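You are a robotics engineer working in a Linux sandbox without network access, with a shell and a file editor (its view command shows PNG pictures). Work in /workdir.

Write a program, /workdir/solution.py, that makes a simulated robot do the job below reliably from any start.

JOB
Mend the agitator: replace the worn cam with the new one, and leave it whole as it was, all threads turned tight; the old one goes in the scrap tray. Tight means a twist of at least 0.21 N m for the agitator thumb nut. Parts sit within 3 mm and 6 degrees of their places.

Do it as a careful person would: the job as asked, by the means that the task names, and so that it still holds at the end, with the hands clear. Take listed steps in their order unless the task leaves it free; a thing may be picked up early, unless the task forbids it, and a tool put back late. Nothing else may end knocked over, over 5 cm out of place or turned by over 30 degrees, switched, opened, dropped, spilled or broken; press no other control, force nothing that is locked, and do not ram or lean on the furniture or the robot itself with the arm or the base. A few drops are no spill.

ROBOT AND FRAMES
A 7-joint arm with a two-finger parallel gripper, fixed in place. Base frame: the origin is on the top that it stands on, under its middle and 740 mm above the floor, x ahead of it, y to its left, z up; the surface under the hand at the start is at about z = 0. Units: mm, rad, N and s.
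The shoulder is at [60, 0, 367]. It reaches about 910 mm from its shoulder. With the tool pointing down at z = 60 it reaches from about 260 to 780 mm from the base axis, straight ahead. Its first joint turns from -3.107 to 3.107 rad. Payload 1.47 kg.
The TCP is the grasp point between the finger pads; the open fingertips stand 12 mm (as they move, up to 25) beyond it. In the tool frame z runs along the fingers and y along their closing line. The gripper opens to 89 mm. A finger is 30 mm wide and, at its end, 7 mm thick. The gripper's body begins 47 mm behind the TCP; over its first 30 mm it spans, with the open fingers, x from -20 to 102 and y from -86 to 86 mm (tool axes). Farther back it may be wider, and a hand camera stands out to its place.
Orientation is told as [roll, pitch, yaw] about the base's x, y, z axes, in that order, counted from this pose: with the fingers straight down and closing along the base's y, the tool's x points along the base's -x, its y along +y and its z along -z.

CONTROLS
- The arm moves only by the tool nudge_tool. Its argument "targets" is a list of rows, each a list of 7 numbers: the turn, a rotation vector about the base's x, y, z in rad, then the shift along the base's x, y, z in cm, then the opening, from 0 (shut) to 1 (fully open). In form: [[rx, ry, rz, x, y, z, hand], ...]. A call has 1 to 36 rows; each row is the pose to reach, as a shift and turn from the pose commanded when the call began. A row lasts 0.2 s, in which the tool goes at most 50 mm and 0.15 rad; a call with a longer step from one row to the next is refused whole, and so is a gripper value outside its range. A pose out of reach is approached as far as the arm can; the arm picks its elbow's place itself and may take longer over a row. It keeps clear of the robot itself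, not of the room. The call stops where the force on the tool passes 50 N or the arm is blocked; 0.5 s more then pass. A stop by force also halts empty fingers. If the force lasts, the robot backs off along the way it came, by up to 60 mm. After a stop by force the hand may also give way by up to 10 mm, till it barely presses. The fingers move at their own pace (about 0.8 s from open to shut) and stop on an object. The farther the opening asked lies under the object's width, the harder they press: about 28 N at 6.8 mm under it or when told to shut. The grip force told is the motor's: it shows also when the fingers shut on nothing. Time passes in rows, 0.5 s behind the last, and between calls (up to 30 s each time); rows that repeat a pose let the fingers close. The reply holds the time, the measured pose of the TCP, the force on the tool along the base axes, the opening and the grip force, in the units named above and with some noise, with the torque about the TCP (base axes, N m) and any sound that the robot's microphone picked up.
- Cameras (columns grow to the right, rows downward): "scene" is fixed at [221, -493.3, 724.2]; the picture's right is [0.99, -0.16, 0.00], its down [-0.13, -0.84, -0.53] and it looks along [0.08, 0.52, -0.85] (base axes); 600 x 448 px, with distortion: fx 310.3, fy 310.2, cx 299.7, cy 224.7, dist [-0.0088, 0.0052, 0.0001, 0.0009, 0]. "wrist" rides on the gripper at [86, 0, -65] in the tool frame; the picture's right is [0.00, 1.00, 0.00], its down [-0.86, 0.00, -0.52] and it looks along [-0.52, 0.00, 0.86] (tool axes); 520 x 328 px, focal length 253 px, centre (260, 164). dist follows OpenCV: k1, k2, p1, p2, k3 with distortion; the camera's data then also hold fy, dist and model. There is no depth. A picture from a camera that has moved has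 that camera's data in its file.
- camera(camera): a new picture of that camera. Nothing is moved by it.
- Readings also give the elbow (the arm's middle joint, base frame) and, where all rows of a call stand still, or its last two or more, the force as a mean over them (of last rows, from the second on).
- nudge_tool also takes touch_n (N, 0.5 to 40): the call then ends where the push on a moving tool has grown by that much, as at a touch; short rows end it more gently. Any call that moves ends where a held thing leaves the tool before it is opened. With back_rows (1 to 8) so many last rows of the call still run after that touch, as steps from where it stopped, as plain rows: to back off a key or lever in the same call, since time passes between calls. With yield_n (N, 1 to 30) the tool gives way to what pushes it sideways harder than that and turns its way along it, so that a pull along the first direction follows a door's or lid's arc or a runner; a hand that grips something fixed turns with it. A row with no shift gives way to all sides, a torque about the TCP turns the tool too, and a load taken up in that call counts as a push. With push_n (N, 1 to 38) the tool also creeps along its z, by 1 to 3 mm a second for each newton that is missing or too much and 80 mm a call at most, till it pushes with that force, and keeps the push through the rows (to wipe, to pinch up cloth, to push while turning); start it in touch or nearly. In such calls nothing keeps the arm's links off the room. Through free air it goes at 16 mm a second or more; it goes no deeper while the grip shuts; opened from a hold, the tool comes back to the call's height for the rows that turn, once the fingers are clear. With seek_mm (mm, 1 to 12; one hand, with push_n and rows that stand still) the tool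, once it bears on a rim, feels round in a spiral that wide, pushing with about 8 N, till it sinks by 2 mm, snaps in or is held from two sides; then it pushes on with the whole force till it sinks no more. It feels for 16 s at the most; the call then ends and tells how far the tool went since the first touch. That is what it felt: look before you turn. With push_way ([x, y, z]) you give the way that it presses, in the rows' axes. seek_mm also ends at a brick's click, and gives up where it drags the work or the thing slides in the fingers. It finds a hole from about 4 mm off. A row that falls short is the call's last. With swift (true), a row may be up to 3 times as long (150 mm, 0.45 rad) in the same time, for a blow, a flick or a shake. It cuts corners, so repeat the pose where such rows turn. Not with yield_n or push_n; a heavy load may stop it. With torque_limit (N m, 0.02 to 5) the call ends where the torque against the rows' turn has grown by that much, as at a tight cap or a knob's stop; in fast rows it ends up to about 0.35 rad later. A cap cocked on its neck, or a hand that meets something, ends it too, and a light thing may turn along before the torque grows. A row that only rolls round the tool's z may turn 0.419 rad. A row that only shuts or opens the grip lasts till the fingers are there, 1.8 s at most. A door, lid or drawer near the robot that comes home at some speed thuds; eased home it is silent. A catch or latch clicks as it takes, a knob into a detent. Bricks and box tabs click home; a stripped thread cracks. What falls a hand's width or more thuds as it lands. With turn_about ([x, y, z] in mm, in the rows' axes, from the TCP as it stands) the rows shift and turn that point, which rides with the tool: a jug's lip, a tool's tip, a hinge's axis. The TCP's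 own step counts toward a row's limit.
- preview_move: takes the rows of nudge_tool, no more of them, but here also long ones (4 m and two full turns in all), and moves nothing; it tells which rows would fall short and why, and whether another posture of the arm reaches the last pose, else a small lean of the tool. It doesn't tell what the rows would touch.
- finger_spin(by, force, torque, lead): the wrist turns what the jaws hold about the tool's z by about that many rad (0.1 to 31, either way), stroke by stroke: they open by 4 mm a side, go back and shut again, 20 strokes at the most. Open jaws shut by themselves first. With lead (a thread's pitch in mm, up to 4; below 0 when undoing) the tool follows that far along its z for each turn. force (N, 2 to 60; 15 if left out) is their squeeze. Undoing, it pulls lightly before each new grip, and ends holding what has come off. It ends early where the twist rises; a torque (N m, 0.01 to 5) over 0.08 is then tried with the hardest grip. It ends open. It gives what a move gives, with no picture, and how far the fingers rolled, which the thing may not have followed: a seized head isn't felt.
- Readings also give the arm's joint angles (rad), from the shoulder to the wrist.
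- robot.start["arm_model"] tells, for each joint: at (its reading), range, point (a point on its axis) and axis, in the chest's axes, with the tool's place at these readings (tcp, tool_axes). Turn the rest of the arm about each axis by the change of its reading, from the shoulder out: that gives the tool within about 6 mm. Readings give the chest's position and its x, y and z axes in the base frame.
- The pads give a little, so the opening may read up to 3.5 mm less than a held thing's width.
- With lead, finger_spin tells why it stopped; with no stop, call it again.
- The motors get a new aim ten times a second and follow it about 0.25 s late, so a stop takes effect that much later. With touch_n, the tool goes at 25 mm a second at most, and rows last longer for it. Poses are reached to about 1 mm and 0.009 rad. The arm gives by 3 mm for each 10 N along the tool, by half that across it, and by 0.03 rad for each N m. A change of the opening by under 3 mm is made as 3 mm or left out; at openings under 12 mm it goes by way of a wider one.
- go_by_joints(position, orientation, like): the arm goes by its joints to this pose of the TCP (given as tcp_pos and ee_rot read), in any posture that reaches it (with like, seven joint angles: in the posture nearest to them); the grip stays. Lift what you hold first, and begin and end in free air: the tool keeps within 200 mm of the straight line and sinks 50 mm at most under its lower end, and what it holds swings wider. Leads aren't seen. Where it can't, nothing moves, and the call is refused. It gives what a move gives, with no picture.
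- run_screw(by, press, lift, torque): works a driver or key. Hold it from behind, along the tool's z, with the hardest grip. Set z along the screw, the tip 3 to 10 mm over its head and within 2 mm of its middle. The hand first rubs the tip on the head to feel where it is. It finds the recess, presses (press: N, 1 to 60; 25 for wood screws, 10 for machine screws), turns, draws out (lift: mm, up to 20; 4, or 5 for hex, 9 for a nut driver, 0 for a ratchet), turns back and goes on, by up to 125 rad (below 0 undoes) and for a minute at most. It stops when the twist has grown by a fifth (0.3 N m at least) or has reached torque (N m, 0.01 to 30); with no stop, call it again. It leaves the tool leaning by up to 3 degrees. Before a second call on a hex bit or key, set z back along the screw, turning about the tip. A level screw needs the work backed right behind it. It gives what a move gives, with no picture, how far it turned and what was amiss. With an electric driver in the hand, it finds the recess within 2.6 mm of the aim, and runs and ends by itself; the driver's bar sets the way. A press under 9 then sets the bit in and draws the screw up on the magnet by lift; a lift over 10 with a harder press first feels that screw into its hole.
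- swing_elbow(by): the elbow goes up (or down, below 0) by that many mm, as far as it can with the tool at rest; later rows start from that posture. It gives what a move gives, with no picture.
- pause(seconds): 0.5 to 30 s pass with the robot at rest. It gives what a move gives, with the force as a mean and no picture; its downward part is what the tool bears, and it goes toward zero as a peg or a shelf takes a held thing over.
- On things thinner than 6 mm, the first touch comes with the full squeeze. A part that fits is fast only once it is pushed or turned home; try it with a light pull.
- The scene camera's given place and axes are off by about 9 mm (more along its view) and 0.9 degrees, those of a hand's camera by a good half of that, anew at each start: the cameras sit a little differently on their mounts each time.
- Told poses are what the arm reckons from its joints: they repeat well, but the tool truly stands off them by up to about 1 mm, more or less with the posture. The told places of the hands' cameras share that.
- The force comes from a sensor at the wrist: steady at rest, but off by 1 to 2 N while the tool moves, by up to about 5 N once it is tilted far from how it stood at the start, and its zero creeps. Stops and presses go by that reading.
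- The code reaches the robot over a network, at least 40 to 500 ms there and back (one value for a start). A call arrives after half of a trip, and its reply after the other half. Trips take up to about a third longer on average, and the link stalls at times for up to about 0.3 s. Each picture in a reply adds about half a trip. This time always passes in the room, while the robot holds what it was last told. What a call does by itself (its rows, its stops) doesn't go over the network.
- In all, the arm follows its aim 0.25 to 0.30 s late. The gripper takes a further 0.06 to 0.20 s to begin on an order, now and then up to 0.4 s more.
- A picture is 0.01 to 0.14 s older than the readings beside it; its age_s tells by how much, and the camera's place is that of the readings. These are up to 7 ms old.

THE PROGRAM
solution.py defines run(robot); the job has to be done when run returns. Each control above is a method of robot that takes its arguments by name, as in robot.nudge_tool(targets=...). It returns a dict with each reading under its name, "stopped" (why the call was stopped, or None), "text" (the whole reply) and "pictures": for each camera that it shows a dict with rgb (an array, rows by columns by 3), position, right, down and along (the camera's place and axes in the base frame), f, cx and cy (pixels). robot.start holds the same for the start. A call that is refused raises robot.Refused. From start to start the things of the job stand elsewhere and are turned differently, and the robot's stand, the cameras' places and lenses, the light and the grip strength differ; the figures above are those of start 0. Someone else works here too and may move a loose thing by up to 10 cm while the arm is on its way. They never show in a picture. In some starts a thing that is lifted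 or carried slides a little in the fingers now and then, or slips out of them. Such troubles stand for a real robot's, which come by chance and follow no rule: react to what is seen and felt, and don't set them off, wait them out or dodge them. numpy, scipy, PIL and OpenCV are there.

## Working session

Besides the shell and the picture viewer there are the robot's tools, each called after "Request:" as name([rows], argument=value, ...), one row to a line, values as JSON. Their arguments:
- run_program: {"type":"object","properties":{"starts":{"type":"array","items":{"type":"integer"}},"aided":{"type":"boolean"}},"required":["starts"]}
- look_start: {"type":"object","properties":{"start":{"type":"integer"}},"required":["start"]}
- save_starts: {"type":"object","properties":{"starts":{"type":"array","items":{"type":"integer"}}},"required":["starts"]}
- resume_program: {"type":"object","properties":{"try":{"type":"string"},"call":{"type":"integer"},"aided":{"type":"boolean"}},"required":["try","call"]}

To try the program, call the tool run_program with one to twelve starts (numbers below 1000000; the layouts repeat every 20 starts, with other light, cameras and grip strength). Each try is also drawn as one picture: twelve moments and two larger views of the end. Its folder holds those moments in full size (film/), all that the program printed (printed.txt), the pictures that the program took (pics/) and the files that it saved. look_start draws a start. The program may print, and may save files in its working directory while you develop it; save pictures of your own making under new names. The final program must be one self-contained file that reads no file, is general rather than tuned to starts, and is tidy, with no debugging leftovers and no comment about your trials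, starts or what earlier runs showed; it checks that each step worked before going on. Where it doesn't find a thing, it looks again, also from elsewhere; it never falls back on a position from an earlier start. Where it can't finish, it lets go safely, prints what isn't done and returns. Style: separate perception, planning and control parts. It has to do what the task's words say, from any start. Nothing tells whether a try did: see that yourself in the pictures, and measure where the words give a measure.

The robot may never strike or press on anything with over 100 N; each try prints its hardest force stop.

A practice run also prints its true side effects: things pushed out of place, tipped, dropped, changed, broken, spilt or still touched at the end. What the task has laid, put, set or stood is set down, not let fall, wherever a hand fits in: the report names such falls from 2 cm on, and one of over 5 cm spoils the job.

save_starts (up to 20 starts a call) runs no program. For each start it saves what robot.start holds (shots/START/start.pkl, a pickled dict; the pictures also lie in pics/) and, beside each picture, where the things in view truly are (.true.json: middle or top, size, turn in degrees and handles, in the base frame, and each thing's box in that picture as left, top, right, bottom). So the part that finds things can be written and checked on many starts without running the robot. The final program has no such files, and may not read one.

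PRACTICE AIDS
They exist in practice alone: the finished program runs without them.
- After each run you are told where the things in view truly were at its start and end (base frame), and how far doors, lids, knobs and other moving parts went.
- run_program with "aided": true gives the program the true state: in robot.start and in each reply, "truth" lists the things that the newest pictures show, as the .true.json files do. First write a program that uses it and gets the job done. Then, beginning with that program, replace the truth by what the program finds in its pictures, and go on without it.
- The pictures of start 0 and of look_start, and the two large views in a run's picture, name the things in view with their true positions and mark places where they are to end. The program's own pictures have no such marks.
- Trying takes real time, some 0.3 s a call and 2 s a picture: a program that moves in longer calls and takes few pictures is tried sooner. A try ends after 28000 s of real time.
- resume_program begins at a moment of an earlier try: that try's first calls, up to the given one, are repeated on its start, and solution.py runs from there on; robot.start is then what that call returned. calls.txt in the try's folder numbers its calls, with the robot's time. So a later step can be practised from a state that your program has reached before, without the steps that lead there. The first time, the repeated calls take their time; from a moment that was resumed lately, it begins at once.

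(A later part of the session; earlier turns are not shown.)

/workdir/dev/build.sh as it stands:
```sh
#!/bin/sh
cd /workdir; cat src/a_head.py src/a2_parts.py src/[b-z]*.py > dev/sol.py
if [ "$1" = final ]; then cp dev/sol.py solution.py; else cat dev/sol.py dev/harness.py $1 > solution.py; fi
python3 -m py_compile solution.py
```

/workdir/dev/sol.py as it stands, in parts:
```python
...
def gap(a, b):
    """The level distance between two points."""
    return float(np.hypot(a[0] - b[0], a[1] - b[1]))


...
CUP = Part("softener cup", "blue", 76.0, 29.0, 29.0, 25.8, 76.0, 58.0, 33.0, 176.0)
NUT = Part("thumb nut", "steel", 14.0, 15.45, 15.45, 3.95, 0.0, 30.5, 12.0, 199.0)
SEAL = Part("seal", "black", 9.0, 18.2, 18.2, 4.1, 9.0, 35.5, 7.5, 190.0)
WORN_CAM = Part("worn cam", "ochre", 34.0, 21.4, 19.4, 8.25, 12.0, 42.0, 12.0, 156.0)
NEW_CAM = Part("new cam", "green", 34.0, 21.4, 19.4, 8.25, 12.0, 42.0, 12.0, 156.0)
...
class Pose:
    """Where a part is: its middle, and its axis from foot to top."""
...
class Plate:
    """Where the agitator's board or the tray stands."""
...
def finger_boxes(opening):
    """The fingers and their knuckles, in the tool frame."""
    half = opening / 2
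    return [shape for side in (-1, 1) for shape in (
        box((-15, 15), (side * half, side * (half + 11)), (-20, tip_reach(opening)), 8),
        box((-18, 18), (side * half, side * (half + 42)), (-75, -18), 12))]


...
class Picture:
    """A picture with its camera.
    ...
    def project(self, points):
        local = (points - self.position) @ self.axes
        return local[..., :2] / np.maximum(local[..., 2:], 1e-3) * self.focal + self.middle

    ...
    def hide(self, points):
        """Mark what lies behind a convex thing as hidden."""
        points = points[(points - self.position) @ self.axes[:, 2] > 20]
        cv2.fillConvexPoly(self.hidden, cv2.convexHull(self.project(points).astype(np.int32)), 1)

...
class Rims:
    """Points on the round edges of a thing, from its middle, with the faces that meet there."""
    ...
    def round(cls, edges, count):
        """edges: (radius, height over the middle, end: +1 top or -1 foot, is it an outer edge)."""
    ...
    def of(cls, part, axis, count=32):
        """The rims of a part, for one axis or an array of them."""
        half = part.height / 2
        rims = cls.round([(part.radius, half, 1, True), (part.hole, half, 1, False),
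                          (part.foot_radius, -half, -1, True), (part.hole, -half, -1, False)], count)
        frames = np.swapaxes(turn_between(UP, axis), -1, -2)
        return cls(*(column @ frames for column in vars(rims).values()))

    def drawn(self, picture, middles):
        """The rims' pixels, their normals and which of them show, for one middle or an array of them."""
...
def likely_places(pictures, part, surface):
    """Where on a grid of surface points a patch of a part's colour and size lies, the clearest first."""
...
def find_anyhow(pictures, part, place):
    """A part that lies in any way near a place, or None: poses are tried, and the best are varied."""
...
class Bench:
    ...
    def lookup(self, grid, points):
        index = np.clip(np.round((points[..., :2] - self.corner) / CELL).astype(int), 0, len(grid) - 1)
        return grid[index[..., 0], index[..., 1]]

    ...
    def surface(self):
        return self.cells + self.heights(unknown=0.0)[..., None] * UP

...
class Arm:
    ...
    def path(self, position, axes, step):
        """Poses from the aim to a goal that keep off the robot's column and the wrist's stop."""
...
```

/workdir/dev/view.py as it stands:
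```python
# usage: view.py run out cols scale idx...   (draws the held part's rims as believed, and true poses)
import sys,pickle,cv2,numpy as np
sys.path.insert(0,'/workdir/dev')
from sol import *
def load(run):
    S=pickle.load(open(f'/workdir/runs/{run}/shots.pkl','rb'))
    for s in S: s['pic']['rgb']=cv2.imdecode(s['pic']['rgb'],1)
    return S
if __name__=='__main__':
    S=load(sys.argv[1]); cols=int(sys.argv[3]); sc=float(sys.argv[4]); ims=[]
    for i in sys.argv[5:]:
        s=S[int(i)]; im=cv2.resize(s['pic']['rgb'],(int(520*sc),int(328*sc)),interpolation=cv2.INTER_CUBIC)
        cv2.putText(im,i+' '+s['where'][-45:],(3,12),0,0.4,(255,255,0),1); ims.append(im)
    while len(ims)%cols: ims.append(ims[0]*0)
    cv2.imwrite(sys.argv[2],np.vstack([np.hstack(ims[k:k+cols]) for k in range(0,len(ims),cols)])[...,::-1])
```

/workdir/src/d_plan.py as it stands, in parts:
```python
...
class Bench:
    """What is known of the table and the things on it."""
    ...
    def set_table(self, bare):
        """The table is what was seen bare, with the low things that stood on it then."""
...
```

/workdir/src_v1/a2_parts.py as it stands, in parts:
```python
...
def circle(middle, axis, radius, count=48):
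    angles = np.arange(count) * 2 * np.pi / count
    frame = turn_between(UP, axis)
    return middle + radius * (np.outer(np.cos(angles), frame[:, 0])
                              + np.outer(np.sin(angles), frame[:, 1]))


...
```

Request:
run_program(starts=[20,21,22,23,25,26,27,28,29,30,31,32], aided=true)

```text
start 20: the program ran to its end; ended at 430 s after 244 calls; force stops 1, the hardest at 124 N; side effects: ag worn was dropped, not set down; picture: runs/022_start20/film.png
truly, at the start (base frame, mm): agitator base middle [318.0, -160.0, 86.0], turned -90.0 degrees; agitator auger middle [318.0, -160.0, 131.0], turned -90.0 degrees; new cam middle [342.0, -390.0, 17.0], turned 63.0 degrees; softener cup middle [318.0, -160.0, 214.0], turned -90.0 degrees; scrap top [231.0, 85.0, 4.0], turned -97.0 degrees
truly, at the end (base frame, mm): agitator base middle [318.0, -160.0, 86.0], turned -90.0 degrees; agitator auger middle [318.0, -160.0, 131.0], turned -90.0 degrees; new cam middle [342.0, -390.0, 17.0], turned 63.0 degrees; agitator seal middle [180.0, -20.0, 5.0], turned 57.0 degrees; agitator thumb nut middle [517.0, -70.0, 7.0], turned -165.0 degrees; softener cup middle [615.0, -109.0, 29.0], turned 42.0 degrees; worn cam middle [762.0, -121.0, 21.0], turned -34.0 degrees; scrap top [231.0, 85.0, 4.0], turned -97.0 degrees
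softener cup [ 380. -142.] ([615.0, -109.0, 29.0], 90); thumb nut [503. -62.] ([517.0, -70.0, 7.0], 180); seal [371. -60.] ([180.0, -20.0, 5.0], 0); the arm was stopped stopped in row 9: the force on the tool passed its limit at 124 N (the readings are from after the stop); the commanded pose is now the measured one

start 21: the program ran to its end; ended at 382 s after 240 calls; force stops 0; side effects: ag worn on the floor; ag worn was dropped, not set down; picture: runs/022_start21/film.png
truly, at the start (base frame, mm): agitator base middle [268.0, 490.0, 86.0], turned -90.0 degrees; agitator auger middle [268.0, 490.0, 131.0], turned -90.0 degrees; new cam middle [287.0, 322.0, 17.0], turned -179.0 degrees; softener cup middle [268.0, 490.0, 214.0], turned -90.0 degrees; scrap top [119.0, 713.0, 4.0], turned -61.0 degrees
truly, at the end (base frame, mm): agitator base middle [269.0, 490.0, 86.0], turned -90.0 degrees; agitator auger middle [268.0, 489.0, 131.0], turned -90.0 degrees; new cam middle [287.0, 322.0, 17.0], turned -179.0 degrees; agitator seal middle [80.0, 623.0, 18.0], turned 77.0 degrees; agitator thumb nut middle [181.0, 583.0, 31.0], turned 97.0 degrees; softener cup middle [-97.0, 479.0, 38.0], turned 167.0 degrees; worn cam middle [-111.0, 603.0, 33.0], turned -43.0 degrees; scrap top [119.0, 713.0, 4.0], turned -61.0 degrees; scrap tray middle [119.0, 713.0, 15.0], turned -61.0 degrees
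softener cup [175. 490.] ([-97.0, 479.0, 38.0], 0); thumb nut [186. 513.] ([181.0, 583.0, 31.0], 90); seal [141. 526.] ([80.0, 623.0, 18.0], 90); a part slipped out of the fingers

start 22: the program ran to its end; ended at 539 s after 303 calls; force stops 0; side effects: ag worn was dropped, not set down; picture: runs/022_start22/film.png
truly, at the start (base frame, mm): agitator base middle [318.0, -560.0, 86.0], turned -90.0 degrees; agitator auger middle [318.0, -560.0, 131.0], turned -90.0 degrees; new cam middle [232.0, -766.0, 17.0], turned -20.0 degrees; softener cup middle [318.0, -560.0, 214.0], turned -90.0 degrees; scrap top [278.0, -259.0, 4.0], turned -55.0 degrees
truly, at the end (base frame, mm): agitator base middle [318.0, -560.0, 86.0], turned -90.0 degrees; agitator auger middle [318.0, -560.0, 131.0], turned -89.0 degrees; new cam middle [655.0, -633.0, 21.0], turned 126.0 degrees; agitator seal middle [281.0, -431.0, 13.0], turned -145.0 degrees; softener cup middle [117.0, -410.0, 38.0], turned 146.0 degrees; scrap top [278.0, -259.0, 4.0], turned -55.0 degrees; leaflet middle [609.0, -869.0, 133.0], turned -101.0 degrees
softener cup [ 220. -531.] ([117.0, -410.0, 38.0], 180); thumb nut [ 153. -582.] ([151.0, -586.0, 7.0], 180); seal [ 365. -439.] ([281.0, -431.0, 13.0], 31); worn cam [ 254. -565.] ([58.0, -678.0, 17.0], 180); new cam [ 416. -458.] ([655.0, -633.0, 21.0], 86);

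start 23: the program ran to its end; ended at 557 s after 321 calls; force stops 0; side effects: ag worn was dropped, not set down; picture: runs/022_start23/film.png
truly, at the start (base frame, mm): agitator base middle [490.0, -268.0, 86.0], turned -180.0 degrees; agitator auger middle [490.0, -268.0, 131.0], turned -180.0 degrees; new cam middle [309.0, -202.0, 17.0], turned -31.0 degrees; softener cup middle [490.0, -268.0, 214.0], turned -180.0 degrees; scrap top [755.0, -163.0, 4.0], turned 161.0 degrees; leaflet middle [250.0, -528.0, 133.0], turned 174.0 degrees
truly, at the end (base frame, mm): agitator base middle [490.0, -269.0, 86.0], turned 180.0 degrees; agitator auger middle [489.0, -268.0, 131.0], turned 180.0 degrees; new cam middle [284.0, 42.0, 21.0], turned -65.0 degrees; agitator seal middle [392.0, -273.0, 24.0], turned 67.0 degrees; agitator thumb nut middle [470.0, -21.0, 7.0], turned 129.0 degrees; softener cup middle [754.0, -316.0, 29.0], turned 46.0 degrees; worn cam middle [380.0, -335.0, 33.0], turned 158.0 degrees; scrap top [755.0, -163.0, 4.0], turned 161.0 degrees
softener cup [542. -90.] ([754.0, -316.0, 29.0], 90); thumb nut [ 490. -190.] ([470.0, -21.0, 7.0], 0); seal [ 390. -284.] ([393.0, -272.0, 25.0], 166); worn cam [ 414. -280.] ([380.0, -335.0, 33.0], 0); new cam [ 298. -273.] ([284.0, 42.0, 21.0], 86);

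start 25: the program ran to its end; ended at 543 s after 314 calls; force stops 0; side effects: ag worn was dropped, not set down; picture: runs/022_start25/film.png
truly, at the start (base frame, mm): agitator base middle [460.0, 318.0, 86.0], turned 0.0 degrees; agitator auger middle [460.0, 318.0, 131.0], turned 0.0 degrees; new cam middle [711.0, 167.0, 17.0], turned -67.0 degrees; softener cup middle [460.0, 318.0, 214.0], turned 0.0 degrees; scrap top [222.0, 393.0, 4.0], turned 35.0 degrees
truly, at the end (base frame, mm): agitator base middle [460.0, 318.0, 86.0], turned 0.0 degrees; agitator auger middle [460.0, 318.0, 131.0], turned 2.0 degrees; new cam middle [506.0, 669.0, 21.0], turned -2.0 degrees; agitator seal middle [438.0, 233.0, 26.0], turned 12.0 degrees; agitator thumb nut middle [312.0, 125.0, 7.0], turned -118.0 degrees; softener cup middle [364.0, -12.0, 29.0], turned 3.0 degrees; worn cam middle [443.0, 84.0, 17.0], turned 101.0 degrees; scrap top [222.0, 393.0, 4.0], turned 35.0 degrees; leaflet middle [866.0, 516.0, 133.0], turned -9.0 degrees; scrap tray middle [222.0, 393.0, 15.0], turned 35.0 degrees
softener cup [439. 246.] ([364.0, -12.0, 29.0], 90); thumb nut [487. 223.] ([312.0, 125.0, 7.0], 180); seal [433. 227.] ([436.0, 231.0, 26.0], 18); worn cam [460. 165.] ([443.0, 84.0, 17.0], 180); new cam [425. 419.] ([506.0, 669.0, 21.0], 86);

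start 26: the program ran to its end; ended at 496 s after 283 calls; force stops 0; side effects: ag worn was dropped, not set down; picture: runs/022_start26/film.png
truly, at the start (base frame, mm): agitator base middle [409.0, 41.0, 86.0], turned -45.0 degrees; agitator auger middle [409.0, 41.0, 131.0], turned -45.0 degrees; new cam middle [546.0, -171.0, 17.0], turned -2.0 degrees; softener cup middle [409.0, 41.0, 214.0], turned -45.0 degrees; scrap top [255.0, 326.0, 4.0], turned -58.0 degrees
truly, at the end (base frame, mm): 
softener cup [ 448. -152.] ([508.0, -213.0, 38.0], 0); thumb nut [484.  -1.] ([483.0, 2.0, 28.0], 158); seal [494. 160.] ([594.0, 210.0, 5.0], 0); worn cam [459.  12.] ([573.0, -137.0, 17.0], 0); new cam [448. 175.] [];

start 27: the program ran to its end; ended at 523 s after 310 calls; force stops 0; side effects: ag worn was dropped, not set down; picture: runs/022_start27/film.png
truly, at the start (base frame, mm): agitator base middle [460.0, 318.0, 86.0], turned 0.0 degrees; agitator auger middle [460.0, 318.0, 131.0], turned 0.0 degrees; new cam middle [692.0, 188.0, 17.0], turned -18.0 degrees; softener cup middle [460.0, 318.0, 214.0], turned 0.0 degrees; scrap top [126.0, 343.0, 4.0], turned 0.0 degrees
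truly, at the end (base frame, mm): agitator base middle [460.0, 318.0, 86.0], turned 0.0 degrees; agitator auger middle [461.0, 317.0, 131.0], turned 1.0 degrees; new cam middle [219.0, 255.0, 21.0], turned -40.0 degrees; agitator seal middle [639.0, 230.0, 18.0], turned 142.0 degrees; agitator thumb nut middle [420.0, 144.0, 7.0], turned -137.0 degrees; softener cup middle [83.0, 310.0, 45.0], turned -78.0 degrees; worn cam middle [585.0, 56.0, 21.0], turned 128.0 degrees; scrap top [126.0, 343.0, 4.0], turned 1.0 degrees; scrap tray middle [126.0, 343.0, 15.0], turned 1.0 degrees
softener cup [343. 361.] ([84.0, 310.0, 45.0], 113); thumb nut [405. 130.] ([420.0, 144.0, 7.0], 180); seal [488. 217.] ([639.0, 230.0, 18.0], 90); worn cam [476. 259.] ([585.0, 56.0, 21.0], 84); new cam [382. 317.] ([219.0, 255.0, 21.0], 84);

start 28: the program ran to its end; ended at 452 s after 273 calls; force stops 0; side effects: ag worn was dropped, not set down; picture: runs/022_start28/film.png
truly, at the start (base frame, mm): agitator base middle [536.0, 228.0, 86.0], turned -135.0 degrees; agitator auger middle [536.0, 228.0, 131.0], turned -135.0 degrees; new cam middle [324.0, 144.0, 17.0], turned -36.0 degrees; softener cup middle [536.0, 228.0, 214.0], turned -135.0 degrees; scrap top [624.0, 494.0, 4.0], turned -171.0 degrees
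truly, at the end (base frame, mm): agitator base middle [536.0, 228.0, 86.0], turned -135.0 degrees; agitator auger middle [536.0, 227.0, 131.0], turned -135.0 degrees; new cam middle [324.0, 144.0, 17.0], turned -36.0 degrees; agitator seal middle [390.0, 505.0, 5.0], turned -89.0 degrees; agitator thumb nut middle [461.0, 152.0, 24.0], turned -113.0 degrees; softener cup middle [262.0, 431.0, 29.0], turned 41.0 degrees; worn cam middle [456.0, 612.0, 21.0], turned -10.0 degrees; scrap tray middle [625.0, 495.0, 15.0], turned -172.0 degrees
softener cup [489. 260.] ([262.0, 431.0, 29.0], 90); thumb nut [499. 176.] ([461.0, 152.0, 24.0], 9); seal [447. 351.] ([390.0, 505.0, 5.0], 0); a place is out of the arm's reach

start 29: the program ran to its end; ended at 564 s after 304 calls; force stops 0; side effects: ag cup on the floor; ag worn was dropped, not set down; picture: runs/022_start29/film.png
truly, at the start (base frame, mm): agitator base middle [510.0, 268.0, 86.0], turned 0.0 degrees; agitator auger middle [510.0, 268.0, 131.0], turned 0.0 degrees; new cam middle [795.0, 69.0, 17.0], turned -61.0 degrees; softener cup middle [510.0, 268.0, 214.0], turned 0.0 degrees; scrap top [266.0, 173.0, 4.0], turned 23.0 degrees
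truly, at the end (base frame, mm): agitator base middle [510.0, 268.0, 86.0], turned 0.0 degrees; agitator auger middle [510.0, 268.0, 131.0], turned 0.0 degrees; new cam middle [456.0, 80.0, 17.0], turned -81.0 degrees; agitator seal middle [614.0, 109.0, 5.0], turned 49.0 degrees; agitator thumb nut middle [402.0, 197.0, 31.0], turned 169.0 degrees; worn cam middle [174.0, 281.0, 21.0], turned 109.0 degrees; scrap top [266.0, 173.0, 4.0], turned 23.0 degrees; scrap tray middle [266.0, 173.0, 15.0], turned 23.0 degrees
softener cup [510. 124.] ([578.0, -46.0, -706.0], 90); thumb nut [485. 185.] ([402.0, 197.0, 31.0], 90); seal [560.  94.] ([614.0, 109.0, 5.0], 0); worn cam [383. 315.] ([174.0, 281.0, 21.0], 86); new cam [459.  94.] ([456.0, 80.0, 17.0], 0);

start 30: the program ran to its end; ended at 650 s after 436 calls; force stops 0; side effects: ag worn was dropped, not set down; picture: runs/022_start30/film.png
truly, at the start (base frame, mm): agitator base middle [409.0, 41.0, 86.0], turned -45.0 degrees; agitator auger middle [409.0, 41.0, 131.0], turned -45.0 degrees; new cam middle [561.0, -266.0, 17.0], turned -54.0 degrees; softener cup middle [409.0, 41.0, 214.0], turned -45.0 degrees; scrap top [221.0, 271.0, 4.0], turned -51.0 degrees
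truly, at the end (base frame, mm): agitator base middle [409.0, 41.0, 86.0], turned -45.0 degrees; agitator auger middle [408.0, 41.0, 131.0], turned -45.0 degrees; new cam middle [561.0, -266.0, 17.0], turned -54.0 degrees; agitator seal middle [399.0, -289.0, 5.0], turned -149.0 degrees; agitator thumb nut middle [498.0, 166.0, 7.0], turned 29.0 degrees; softener cup middle [667.0, -185.0, 29.0], turned 63.0 degrees; worn cam middle [695.0, 188.0, 21.0], turned 150.0 degrees; scrap top [221.0, 271.0, 4.0], turned -51.0 degrees; leaflet middle [819.0, -62.0, 133.0], turned -46.0 degrees
softener cup [456. -73.] ([667.0, -185.0, 29.0], 90); thumb nut [499. 167.] ([498.0, 166.0, 7.0], 0); seal [ 483. -136.] ([399.0, -289.0, 5.0], 0); worn cam [444. 177.] ([695.0, 188.0, 21.0], 84); the new cam could not be picked up

start 31: the program ran to its end; ended at 412 s after 244 calls; force stops 1, the hardest at 101 N; side effects: ag worn was dropped, not set down; picture: runs/022_start31/film.png
truly, at the start (base frame, mm): agitator base middle [338.0, -30.0, 86.0], turned -45.0 degrees; agitator auger middle [338.0, -30.0, 131.0], turned -45.0 degrees; new cam middle [387.0, -265.0, 17.0], turned -69.0 degrees; softener cup middle [338.0, -30.0, 214.0], turned -45.0 degrees; scrap top [171.0, 247.0, 4.0], turned -66.0 degrees; scrap tray middle [171.0, 247.0, 15.0], turned -66.0 degrees
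truly, at the end (base frame, mm): agitator base middle [338.0, -30.0, 86.0], turned -45.0 degrees; agitator auger middle [338.0, -30.0, 131.0], turned -48.0 degrees; new cam middle [387.0, -265.0, 17.0], turned -69.0 degrees; agitator thumb nut middle [322.0, 107.0, 23.0], turned -34.0 degrees; softener cup middle [482.0, -232.0, 38.0], turned -159.0 degrees; worn cam middle [354.0, 558.0, 17.0], turned 64.0 degrees; scrap top [171.0, 247.0, 4.0], turned -66.0 degrees
softener cup [ 407. -125.] ([482.0, -232.0, 38.0], 0); thumb nut [349.  26.] ([322.0, 107.0, 23.0], 180); seal [380.  29.] ([395.0, 27.0, 28.0], 23); the arm was stopped stopped in row 14: the force on the tool passed its limit at 101 N (the readings are from after the stop); the commanded pose is now the measured one

start 32: the program ran to its end; ended at 569 s after 308 calls; force stops 0; side effects: ag worn was dropped, not set down; picture: runs/022_start32/film.png
truly, at the start (base frame, mm): agitator base middle [318.0, -260.0, 86.0], turned -90.0 degrees; agitator auger middle [318.0, -260.0, 131.0], turned -90.0 degrees; new cam middle [320.0, -448.0, 17.0], turned 163.0 degrees; softener cup middle [318.0, -260.0, 214.0], turned -90.0 degrees; scrap top [414.0, 11.0, 4.0], turned -102.0 degrees
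truly, at the end (base frame, mm): agitator base middle [318.0, -259.0, 86.0], turned -91.0 degrees; agitator auger middle [318.0, -260.0, 131.0], turned -95.0 degrees; new cam middle [407.0, -309.0, 36.0], turned 43.0 degrees; agitator seal middle [277.0, -543.0, 5.0], turned 95.0 degrees; agitator thumb nut middle [269.0, -337.0, 28.0], turned 56.0 degrees; softener cup middle [651.0, -279.0, 29.0], turned -98.0 degrees; worn cam middle [-3.0, -610.0, 21.0], turned -141.0 degrees; scrap top [414.0, 11.0, 4.0], turned -102.0 degrees; scrap tray middle [414.0, 11.0, 15.0], turned -102.0 degrees; leaflet middle [537.0, -645.0, 133.0], turned -88.0 degrees
softener cup [ 415. -260.] ([651.0, -279.0, 29.0], 90); thumb nut [ 292. -314.] ([270.0, -336.0, 28.0], 161); seal [ 238. -425.] ([277.0, -543.0, 5.0], 180); worn cam [ 291. -315.] ([-3.0, -610.0, 21.0], 84); new cam [ 512. -260.] ([407.0, -309.0, 36.0], 9);
```

```bash
cd /workdir && for s in 20 31 28 21; do echo == $s; grep -B7 '!!!' runs/022_start$s/log.txt | cut -c1-260; done; echo == 30;  grep -E '^   =|!!!|STOP|scores' runs/022_start30/log.txt | cut -c1-200 | tail -22
```

```text
== 20
#239 t423.6 views_of>look_at>travel>move p[413.2, 53.1, 390.4] y-1.15 F[0.0, 0.2, -0.1] Mz-0.02 w88.8/0.1 q3 -0.929 q7 -1.185 
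#240 t424.5 views_of>look_at>look>bob p[413.3, 53.0, 390.5] y-1.152 F[0.1, 0.0, -0.1] Mz-0.02 w88.4/0.0 q3 -0.93 q7 -1.183 
#241 PIC 33 views_of>look_at>look
#242 PREVIEW views_of>look_at>choose>can_reach every row is in reach
   = choose  Plan(c3.6 [734.47  -0.99 305.4 ] yaw-1.31 lean-0.30 o89)   0.0s 
#243 t427.0 views_of>look_at>travel>straighten p[413.6, 53.1, 390.2] y-1.148 F[-0.1, 0.2, 0.0] Mz-0.02 w88.4/0.0 q3 -0.374 q7 -1.686 
#244 t429.4 views_of>look_at>travel>move p[679.7, 8.3, 377.9] y-1.286 F[-0.3, 0.2, 0.3] Mz0.0 w88.8/0.5 q3 -0.457 q7 -1.824 STOP in row 9: the force on the tool passed its limit at 124 N (the read
!!! TROUBLE Trouble the arm was stopped stopped in row 9: the force on the tool passed its limit at 124 N (the readings are from after the stop); the commanded pose is now the measured one views_of>look_at>travel>move
== 31
   = choose  Plan(c0.0 [371.19  -8.69 390.82] yaw1.30 lean0.00 o89)   0.0s 
#240 t407.0 views_of>look_at>travel>move p[371.0, -8.2, 389.8] y1.302 F[0.2, 0.1, 0.2] Mz0.0 w88.8/0.0 q3 -0.07 q7 1.854 
#241 t407.8 views_of>look_at>look>bob p[371.3, -8.4, 389.8] y1.304 F[0.2, 0.1, 0.4] Mz0.0 w88.8/0.0 q3 -0.072 q7 1.852 
#242 PIC 33 views_of>look_at>look
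#243 PREVIEW views_of>look_at>choose>can_reach every row is in reach
   = choose  Plan(c2.7 [371.63 528.24 324.16] yaw2.23 lean0.00 o89)   0.0s 
#244 t411.6 views_of>look_at>travel>move p[370.4, 494.8, 328.8] y2.178 F[0.2, -0.2, 0.3] Mz0.0 w88.8/0.0 q3 0.524 q7 2.115 STOP in row 14: the force on the tool passed its limit at 101 N (the rea
!!! TROUBLE Trouble the arm was stopped stopped in row 14: the force on the tool passed its limit at 101 N (the readings are from after the stop); the commanded pose is now the measured one views_of>look_at>travel>move
== 28
#268 t448.3 views_of>look_at>travel>move p[463.3, 599.5, 148.5] y2.142 F[-0.2, 0.6, -0.7] Mz0.01 w88.7/0.1 q3 0.194 q7 1.819 
#269 t449.1 views_of>look_at>look>bob p[463.4, 599.4, 148.6] y2.142 F[-0.1, 0.6, -0.7] Mz0.01 w88.7/0.0 q3 0.194 q7 1.819 
#270 PIC 34 views_of>look_at>look
#271 PREVIEW views_of>look_at>choose>can_reach every row is in reach
   = choose  Plan(c1.2 [440.04 553.77 134.52] yaw-1.83 lean0.30 o89)   0.0s 
#272 t450.9 views_of>look_at>travel>move p[463.7, 598.4, 274.0] y2.142 F[-0.2, 0.6, -1.2] Mz0.01 w88.3/0.1 q3 0.188 q7 1.878 
#273 t452.1 views_of>look_at>travel>move p[460.2, 592.6, 274.6] y2.389 F[-0.3, 0.7, -0.8] Mz0.01 w88.7/0.1 q3 0.194 q7 1.684  out of reach, approached as far as the arm can: row 3 (row 3: the arm is stretched; short by 0.0 mm and 0.052 rad)
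!!! TROUBLE Trouble a place is out of the arm's reach views_of>look_at>travel
== 21
#236 t376.8 lift_off>close_on>jaws>bob p[267.9, 489.9, 201.9] y-2.196 F[-0.2, -0.1, -0.3] Mz-0.01 w41.5/28.2 q3 0.103 q7 0.251 
#237 t377.6 lift_off>close_on>note_grip>look>bob p[267.9, 489.9, 201.9] y-2.196 F[-0.1, 0.1, -0.3] Mz0.0 w41.5/27.9 q3 0.103 q7 0.251 
#238 PIC 30 lift_off>close_on>note_grip>look
   = find_standing worn cam [267.1 489.2 173. ] ax[0. 0. 1.] | TRUE [268.0, 490.0, 173.0] y-90.0 t0 err [-0.9 -0.8 -0. ] 0.0s sc0.52
   = fit_pose worn cam [267.25 489.05 172.94] ax[-0. -0.  1.] | TRUE [268.0, 490.0, 173.0] y-90.0 t0 err [-0.75 -0.95 -0.06] 0.0s 
#239 t380.1 lift_off>draw_up>rise>move p[267.9, 489.9, 273.6] y-2.196 F[-0.3, 0.3, -0.8] Mz-0.01 w42.0/1.5 q3 0.119 q7 0.243 
#240 t381.6 travel>move p[230.4, 497.4, 272.6] y-1.681 F[-0.6, -0.2, -0.4] Mz-0.01 w30.0/0.0 q3 0.208 q7 -0.175 STOP in row 5: the held thing left the tool; the commanded pose is now t heard: thud
!!! TROUBLE Trouble a part slipped out of the fingers travel>move>take_reply
== 30
   = likely_places new cam ([ 563.48 -264.13   17.12]) | TRUE [561.0, -266.0, 17.0] y-54.0 t0  0.0s 
   = choose  Plan(c0.0 [ 581.73 -250.01  145.84] yaw0.66 lean0.00 o89)   0.0s 
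   = choose  Plan(c0.0 [ 543.05 -253.41  145.84] yaw2.66 lean0.00 o89)   0.0s 
   = choose  Plan(c0.0 [ 562.24 -287.17  145.84] yaw-1.62 lean0.00 o89)   0.0s 
   = fit_pose new cam [ 561.53 -265.26   18.06] ax[-0.02  0.01  1.  ] | TRUE [561.0, -266.0, 17.0] y-54.0 t0 err [0.53 0.74 1.06] 0.0s 
   scores (array([0.96], dtype=float32), array([0.96]))
   = find_anyhow new cam [ 561.53 -265.26   18.06] ax[-0.02  0.01  1.  ] | TRUE [561.0, -266.0, 17.0] y-54.0 t0 err [0.53 0.74 1.06] 1.0s 
   = choose  Plan(c-2.0 [ 561.31 -265.19   46.73] yaw-3.00 lean0.00 o68)   0.0s 
   = find_standing new cam None | TRUE [561.0, -266.0, 17.0] y-54.0 t0  0.0s sc0.00
   = choose  Plan(c0.0 [ 565.17 -201.95  390.82] yaw-1.63 lean0.00 o89)   0.0s 
   = choose  Plan(c0.3 [ 605.69 -310.79  390.82] yaw2.34 lean0.00 o89)   0.0s 
   = choose  Plan(c0.0 [ 511.24 -303.9   390.82] yaw0.66 lean0.00 o89)   0.0s 
   = likely_places new cam ([ 563.48 -264.13   17.12]) | TRUE [561.0, -266.0, 17.0] y-54.0 t0  0.0s 
   = choose  Plan(c0.0 [ 581.73 -250.01  145.84] yaw0.66 lean0.00 o89)   0.0s 
   = choose  Plan(c0.0 [ 543.05 -253.41  145.84] yaw2.66 lean0.00 o89)   0.0s 
   = choose  Plan(c0.0 [ 562.24 -287.17  145.84] yaw-1.62 lean0.00 o89)   0.0s 
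   = fit_pose new cam [ 561.66 -265.59   17.95] ax[-0.02  0.02  1.  ] | TRUE [561.0, -266.0, 17.0] y-54.0 t0 err [0.66 0.41 0.95] 0.0s 
   scores (array([0.97], dtype=float32), array([0.95]))
   = find_anyhow new cam [ 561.66 -265.59   17.95] ax[-0.02  0.02  1.  ] | TRUE [561.0, -266.0, 17.0] y-54.0 t0 err [0.66 0.41 0.95] 1.1s 
   = choose  Plan(c-1.9 [ 561.48 -265.42   46.62] yaw-3.00 lean0.00 o68)   0.0s 
   = find_standing new cam None | TRUE [561.0, -266.0, 17.0] y-54.0 t0  0.0s sc0.29
!!! TROUBLE Trouble the new cam could not be picked up pick_up
```

```bash
cd /workdir && python3 - <<'E'
import cv2,numpy as np
a=[cv2.imread(f'runs/022_start{s}/film.png')[600:] for s in (20,31)]
m=np.hstack([cv2.resize(cv2.imread(f'runs/022_start{s}/map.png'),(320,320)) for s in (20,31,30,28)])
cv2.imwrite('dev/v.png',np.vstack(a+[m]))
E
tail -8 runs/022_start30/log.txt | cut -c1-200
```

```text
#432 PREVIEW pick_up>choose>can_reach every row is in reach
   = choose  Plan(c-1.9 [ 561.48 -265.42   46.62] yaw-3.00 lean0.00 o68)   0.0s 
#433 t648.0 pick_up>go_over>travel>move p[561.4, -265.1, 121.3] y-3.0 F[0.5, -0.3, 0.1] Mz0.0 w68.0/0.0 q3 0.925 q7 -0.099 
#434 t649.1 pick_up>go_over>travel>move p[561.5, -265.8, 73.5] y-2.997 F[0.7, 0.0, 0.3] Mz-0.01 w68.0/0.0 q3 0.841 q7 -0.075 
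#435 t650.0 pick_up>look>bob p[561.2, -265.4, 73.3] y-2.997 F[0.5, 0.0, 0.2] Mz-0.01 w68.0/0.1 q3 0.841 q7 -0.073 
#436 PIC 73 pick_up>look
   = find_standing new cam None | TRUE [561.0, -266.0, 17.0] y-54.0 t0  0.0s sc0.29
!!! TROUBLE Trouble the new cam could not be picked up pick_up
```

View /workdir/dev/v.png

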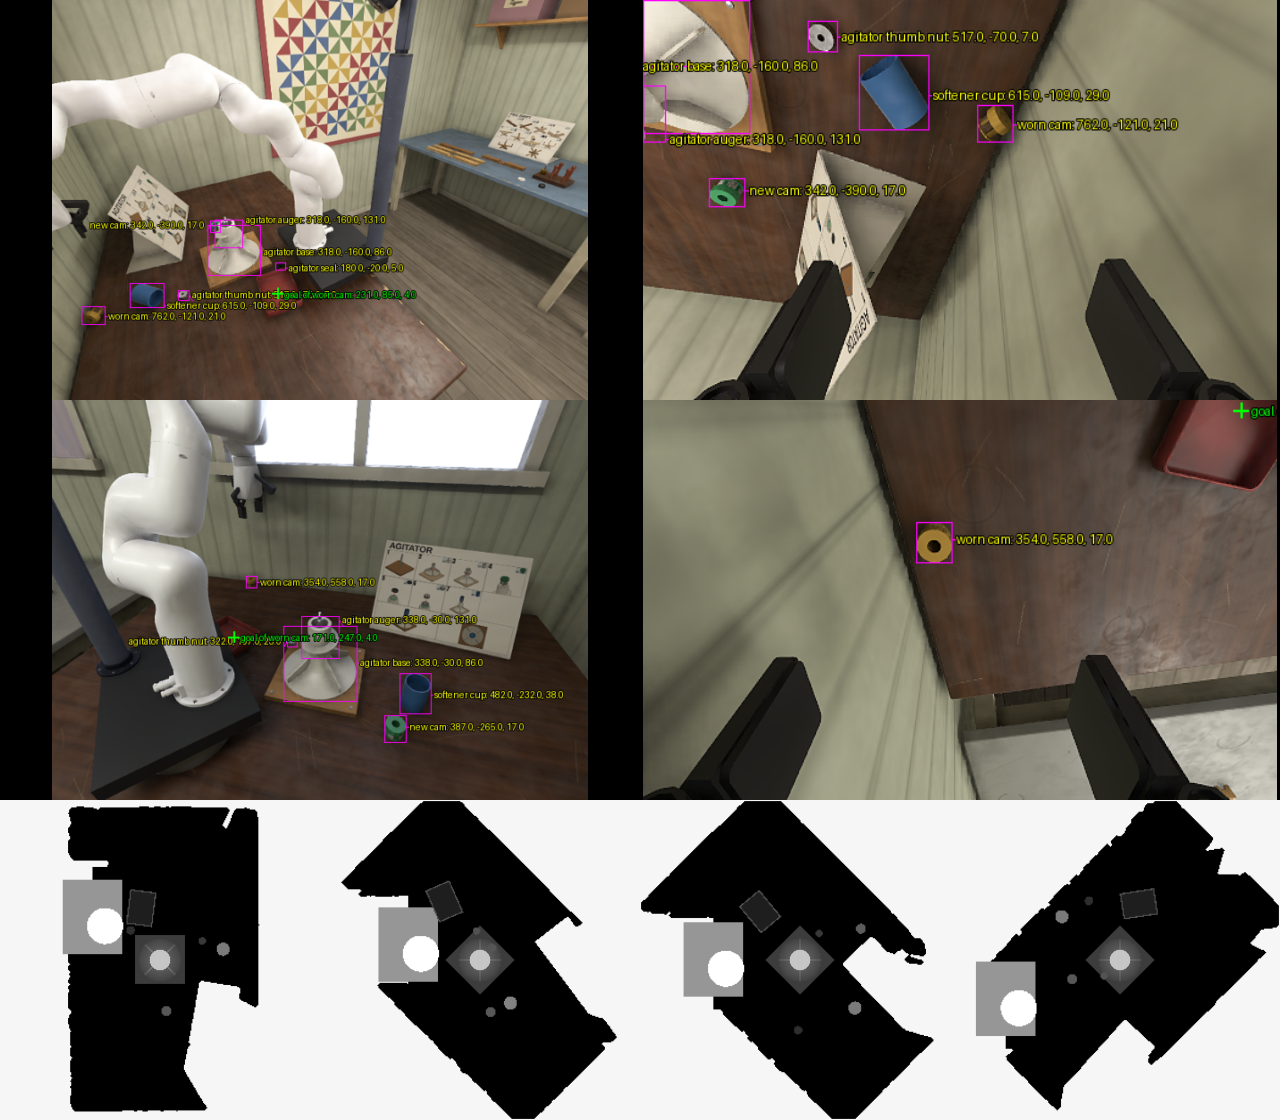

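```bash
cd /workdir && python3 dev/view.py 022_start30 dev/v.png 2 1.0 73 66; grep -E 'find_standing new' runs/022_start30/log.txt | cut -c1-200; grep -E 'PIC.*pick_up>look' runs/022_start30/log.txt
```

```text
   = find_standing new cam [ 561.1  -265.87   17.  ] ax[0. 0. 1.] | TRUE [561.0, -266.0, 17.0] y-54.0 t0 err [0.1  0.13 0.  ] 0.1s sc0.95
   = find_standing new cam None | TRUE [561.0, -266.0, 17.0] y-54.0 t0  0.0s sc0.00
   = find_standing new cam None | TRUE [561.0, -266.0, 17.0] y-54.0 t0  0.0s sc0.00
   = find_standing new cam None | TRUE [561.0, -266.0, 17.0] y-54.0 t0  0.0s sc0.00
   = find_standing new cam None | TRUE [561.0, -266.0, 17.0] y-54.0 t0  0.0s sc0.00
   = find_standing new cam None | TRUE [561.0, -266.0, 17.0] y-54.0 t0  0.0s sc0.00
   = find_standing new cam None | TRUE [561.0, -266.0, 17.0] y-54.0 t0  0.0s sc0.29
#286 PIC 38 pick_up>look
#316 PIC 45 pick_up>look
#346 PIC 52 pick_up>look
#376 PIC 59 pick_up>look
#406 PIC 66 pick_up>look
#436 PIC 73 pick_up>look
```

View /workdir/dev/v.png

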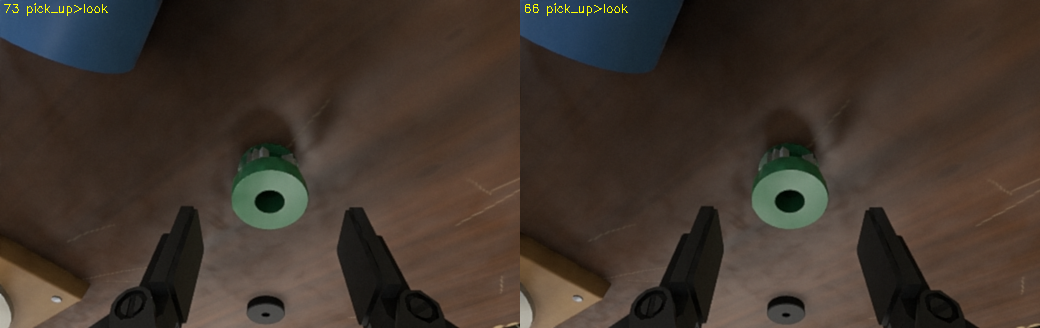

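```bash
cd /workdir && cat > dev/zoom.py <<'E'
import sys
sys.path.insert(0,'/workdir/dev')
from view import *
import glob,os
P={p.name:p for p in (CUP,NUT,SEAL,WORN_CAM,NEW_CAM)}
TN={'softener cup':'softener cup','thumb nut':'agitator thumb nut','seal':'agitator seal','worn cam':'worn cam','new cam':'new cam'}
np.set_printoptions(precision=2,suppress=True,linewidth=200)
_c={}
def shot(run,i):
    if run not in _c: _c.clear(); _c[run]=load(run)
    return _c[run][i]
def pic(s):
    p=Picture(s['pic'],s['mount'],s['gains'])
    for shape in finger_boxes(s['width']): p.hide(s['pos']+shape@s['axes'].T)
    return p
def crop(p,part,pose,size=160,half=None,gamma=0.7,draw=True,extra=(),text=''):
    c=p.project(pose.middle)
    if half is None: half=(part.radius+part.height/2+12)*p.focal[0]/np.linalg.norm(pose.middle-p.position)
    k=size/2/half; M=np.array([[k,0,k*(half-c[0])],[0,k,k*(half-c[1])]])
    im=cv2.warpAffine((255*(p.shot['rgb']/255)**gamma).astype(np.uint8),M,(size,size),flags=cv2.INTER_CUBIC)
    for po,col in ([(pose,(255,0,0))] if draw else [])+[(e,(0,255,255)) for e in extra if e is not None]:
        px,_,sh=Rims.of(part,po.axis).drawn(p,po.middle)
        for u in px[sh]: cv2.circle(im,tuple(np.round(M@[*u,1]).astype(int)),1,col,-1)
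    cv2.putText(im,text,(2,11),0,0.38,(255,255,0),1)
    return im
def mont(ims,cols,out):
    while len(ims)%cols: ims.append(ims[0]*0)
    cv2.imwrite(out,np.vstack([np.hstack(ims[k:k+cols]) for k in range(0,len(ims),cols)])[...,::-1])
def groups(names=None,pattern='022_*'):
    for d in sorted(glob.glob('/workdir/runs/'+pattern)):
        run=os.path.basename(d); G=pickle.load(open(d+'/groups.pkl','rb'))
        for g in G['groups']:
            if (names and g['part'] not in names) or not g['truth'] or g['truth']['centre'][2]<0: continue
            b=Bench(Plate(*G['board'])); b.tray=Plate(*G['tray']); b.set_table(G['table'])
            b.poses={P[k]:Pose(*v) for k,v in g['poses'].items()}
            yield run,P[g['part']],g,b,[pic(shot(run,i)) for i in g['far']],[pic(shot(run,i)) for i in g['near']]
E
cat > dev/t_show.py <<'E'
from zoom import *
ims=[]
for run,part,g,b,far,near in groups(sys.argv[1:]):
    c=Pose(np.array(g['truth']['centre']))
    row=[crop(p,part,c,110,draw=False,text=run[-2:]) for p in far+near]
    ims+=row+[row[0]*0]*(6-len(row))
mont(ims,12,'/workdir/dev/v.png')
E
cd dev && python3 t_show.py 'thumb nut' seal
```

```text
(no output)
```

View /workdir/dev/v.png

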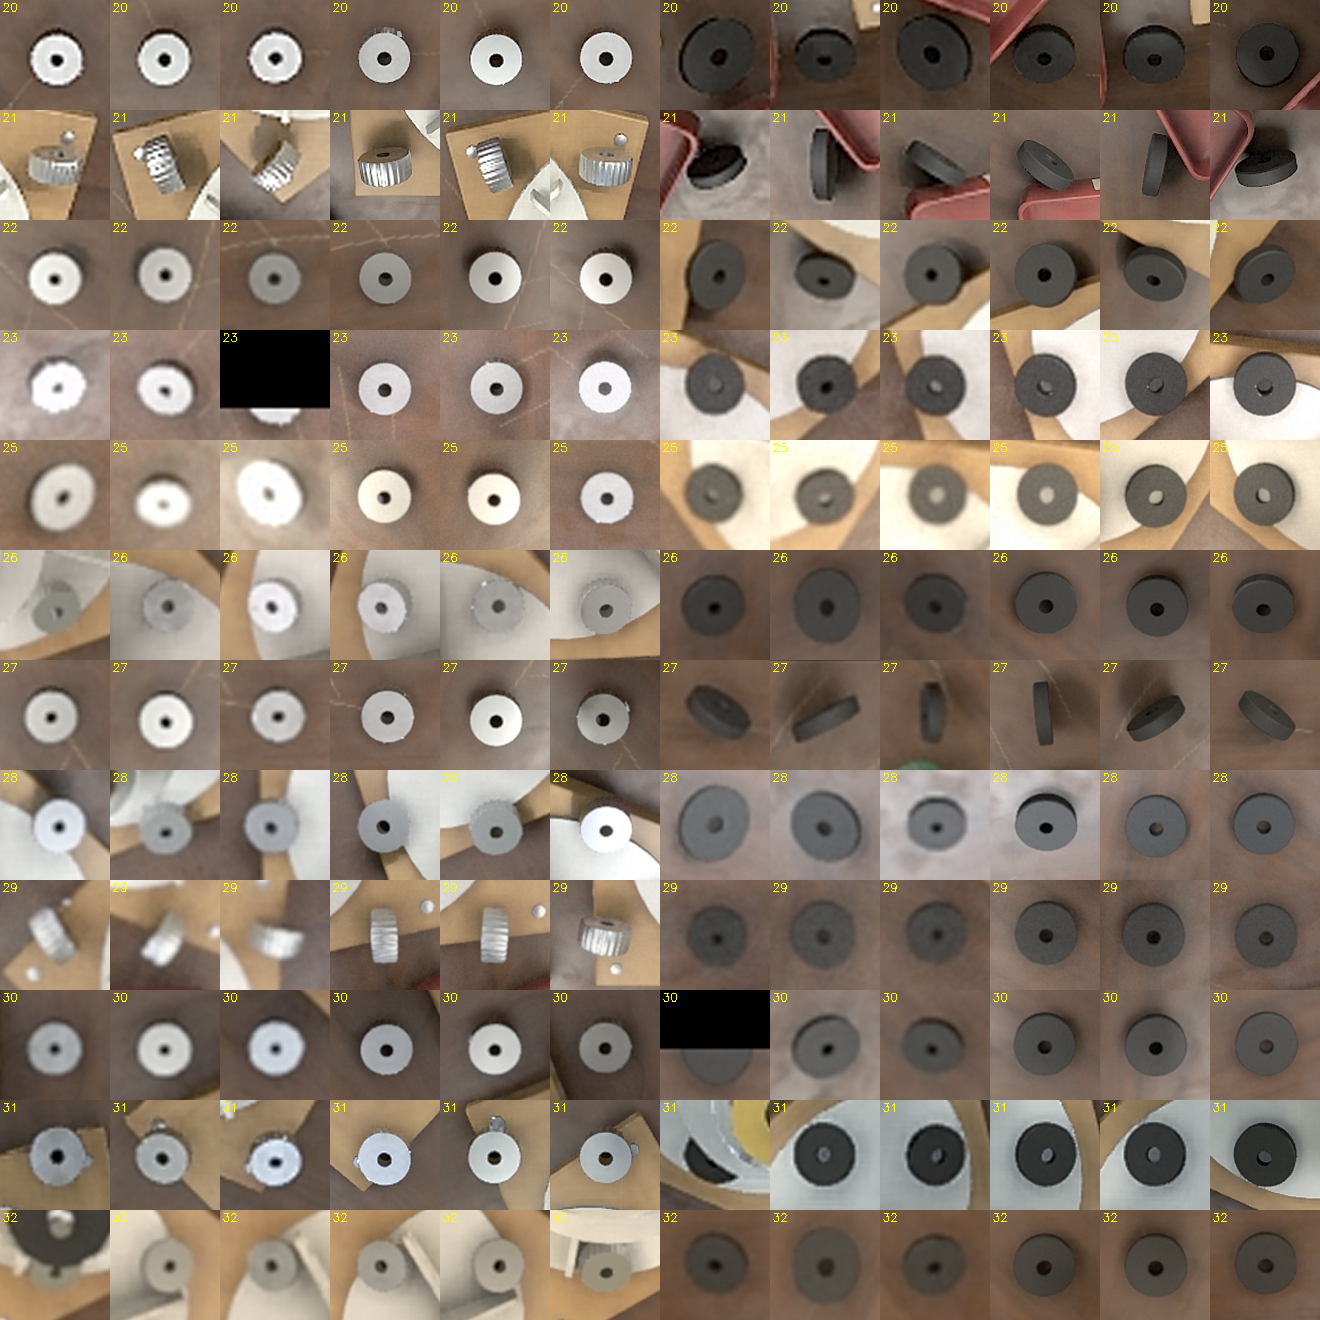

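```bash
cd /workdir && dev/build.sh && cat > dev/t_any.py <<'E'
from zoom import *
import sol
ims=[]
for run,part,g,b,far,near in groups(sys.argv[1:]):
    c=np.array(g['truth']['centre']); out=f"{run[-2:]} {part.name[:8]:8} t{g['truth']['tilt']:3}"
    for pics in (far,near):
        if not pics: continue
        sc=[]; ps=sol.pose_scores
        def spy(*a):
            r=ps(*a); sc[:]=[r,Pose(a[2][0],a[3][0])]; return r
        sol.pose_scores=spy; r=sol.find_anyhow(pics,part,c+[6,-5,3]); sol.pose_scores=ps
        out+=f" | {'ok' if r else 'NO'} col{sc[0][0][0]:.2f} rim{sc[0][1][0]:.2f} e{np.linalg.norm(sc[1].middle-c):4.1f} t{np.degrees(sc[1].tilt):3.0f}"
    pl=[p for p in likely_places(far,part,b.surface()) if b.lookup(b.table,p)]
    out+=f" | rank {next((i for i,p in enumerate(pl) if gap(p,c)<22),None)}/{len(pl)} d{gap(c,g['where']):.0f}"
    print(out)
E
cd dev && (python3 t_any.py 'thumb nut' seal | sort -k2,2 -s) 
```

```text
20 seal     t  0 | ok col0.85 rim0.60 e 1.3 t178 | ok col0.92 rim0.74 e 0.8 t177 | rank 0/45 d195
21 seal     t 90 | ok col0.85 rim0.60 e 1.7 t 89 | ok col0.90 rim0.65 e 1.5 t 90 | rank 1/51 d114
22 seal     t 31 | ok col0.86 rim0.72 e 1.0 t 29 | ok col0.93 rim0.83 e 0.4 t152 | rank 0/32 d85
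23 seal     t166 | ok col0.79 rim0.72 e 1.4 t 15 | ok col0.97 rim0.71 e 0.4 t168 | rank 0/33 d13
25 seal     t 18 | ok col0.60 rim0.76 e 4.0 t 27 | ok col0.88 rim0.90 e 1.3 t  5 | rank 0/18 d5
26 seal     t  0 | ok col0.97 rim0.72 e 1.4 t178 | ok col0.99 rim0.85 e 1.3 t  1 | rank 0/58 d112
27 seal     t 90 | ok col0.75 rim0.54 e 3.1 t 90 | ok col0.93 rim0.64 e 1.4 t 90 | rank 0/39 d151
28 seal     t  0 | ok col0.93 rim0.79 e 1.6 t177 | ok col1.00 rim0.86 e 1.2 t180 | rank 0/39 d164
29 seal     t  0 | ok col0.99 rim0.63 e 1.5 t  3 | ok col1.00 rim0.79 e 1.3 t  0 | rank 0/46 d56
30 seal     t  0 | ok col0.78 rim0.60 e 2.3 t174 | ok col1.00 rim0.86 e 0.6 t179 | rank 0/38 d175
31 seal     t 23 | ok col0.82 rim0.66 e 0.5 t 23 | ok col1.00 rim0.89 e 2.0 t167 | rank 0/39 d15
32 seal     t180 | ok col0.83 rim0.67 e 1.8 t178 | ok col1.00 rim0.80 e 1.3 t  2 | rank 0/38 d125
20 thumb nu t180 | ok col1.00 rim0.89 e 1.2 t  1 | ok col1.00 rim0.96 e 0.8 t180 | rank 5/94 d16
21 thumb nu t 90 | ok col1.00 rim0.40 e53.6 t 98 | ok col1.00 rim0.56 e60.4 t 75 | rank 14/97 d70
22 thumb nu t180 | ok col1.00 rim0.88 e 0.4 t177 | ok col1.00 rim0.97 e 0.3 t  1 | rank 5/55 d5
23 thumb nu t  0 | ok col0.75 rim0.63 e 5.3 t168 | ok col1.00 rim0.96 e 0.9 t178 | rank 51/162 d170
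25 thumb nu t180 | ok col1.00 rim0.86 e 2.5 t171 | ok col1.00 rim0.97 e 1.0 t  1 | rank 7/93 d201
26 thumb nu t158 | ok col1.00 rim0.66 e 1.0 t157 | ok col1.00 rim0.74 e 1.9 t156 | rank None/117 d3
27 thumb nu t180 | ok col1.00 rim0.88 e 2.9 t179 | ok col1.00 rim0.95 e 1.7 t178 | rank 14/93 d20
28 thumb nu t  9 | ok col1.00 rim0.72 e 1.9 t177 | ok col1.00 rim0.78 e 0.8 t  9 | rank None/121 d45
29 thumb nu t 90 | ok col0.89 rim0.54 e 2.4 t 93 | ok col1.00 rim0.67 e 0.8 t 91 | rank None/111 d84
30 thumb nu t  0 | ok col1.00 rim0.88 e 0.4 t179 | ok col1.00 rim0.94 e 0.9 t179 | rank 0/97 d2
31 thumb nu t180 | ok col1.00 rim0.84 e 1.3 t  4 | ok col1.00 rim0.94 e 0.8 t  3 | rank 0/111 d86
32 thumb nu t161 | ok col1.00 rim0.53 e 0.1 t158 | ok col1.00 rim0.77 e 0.5 t 21 | rank None/109 d31
```

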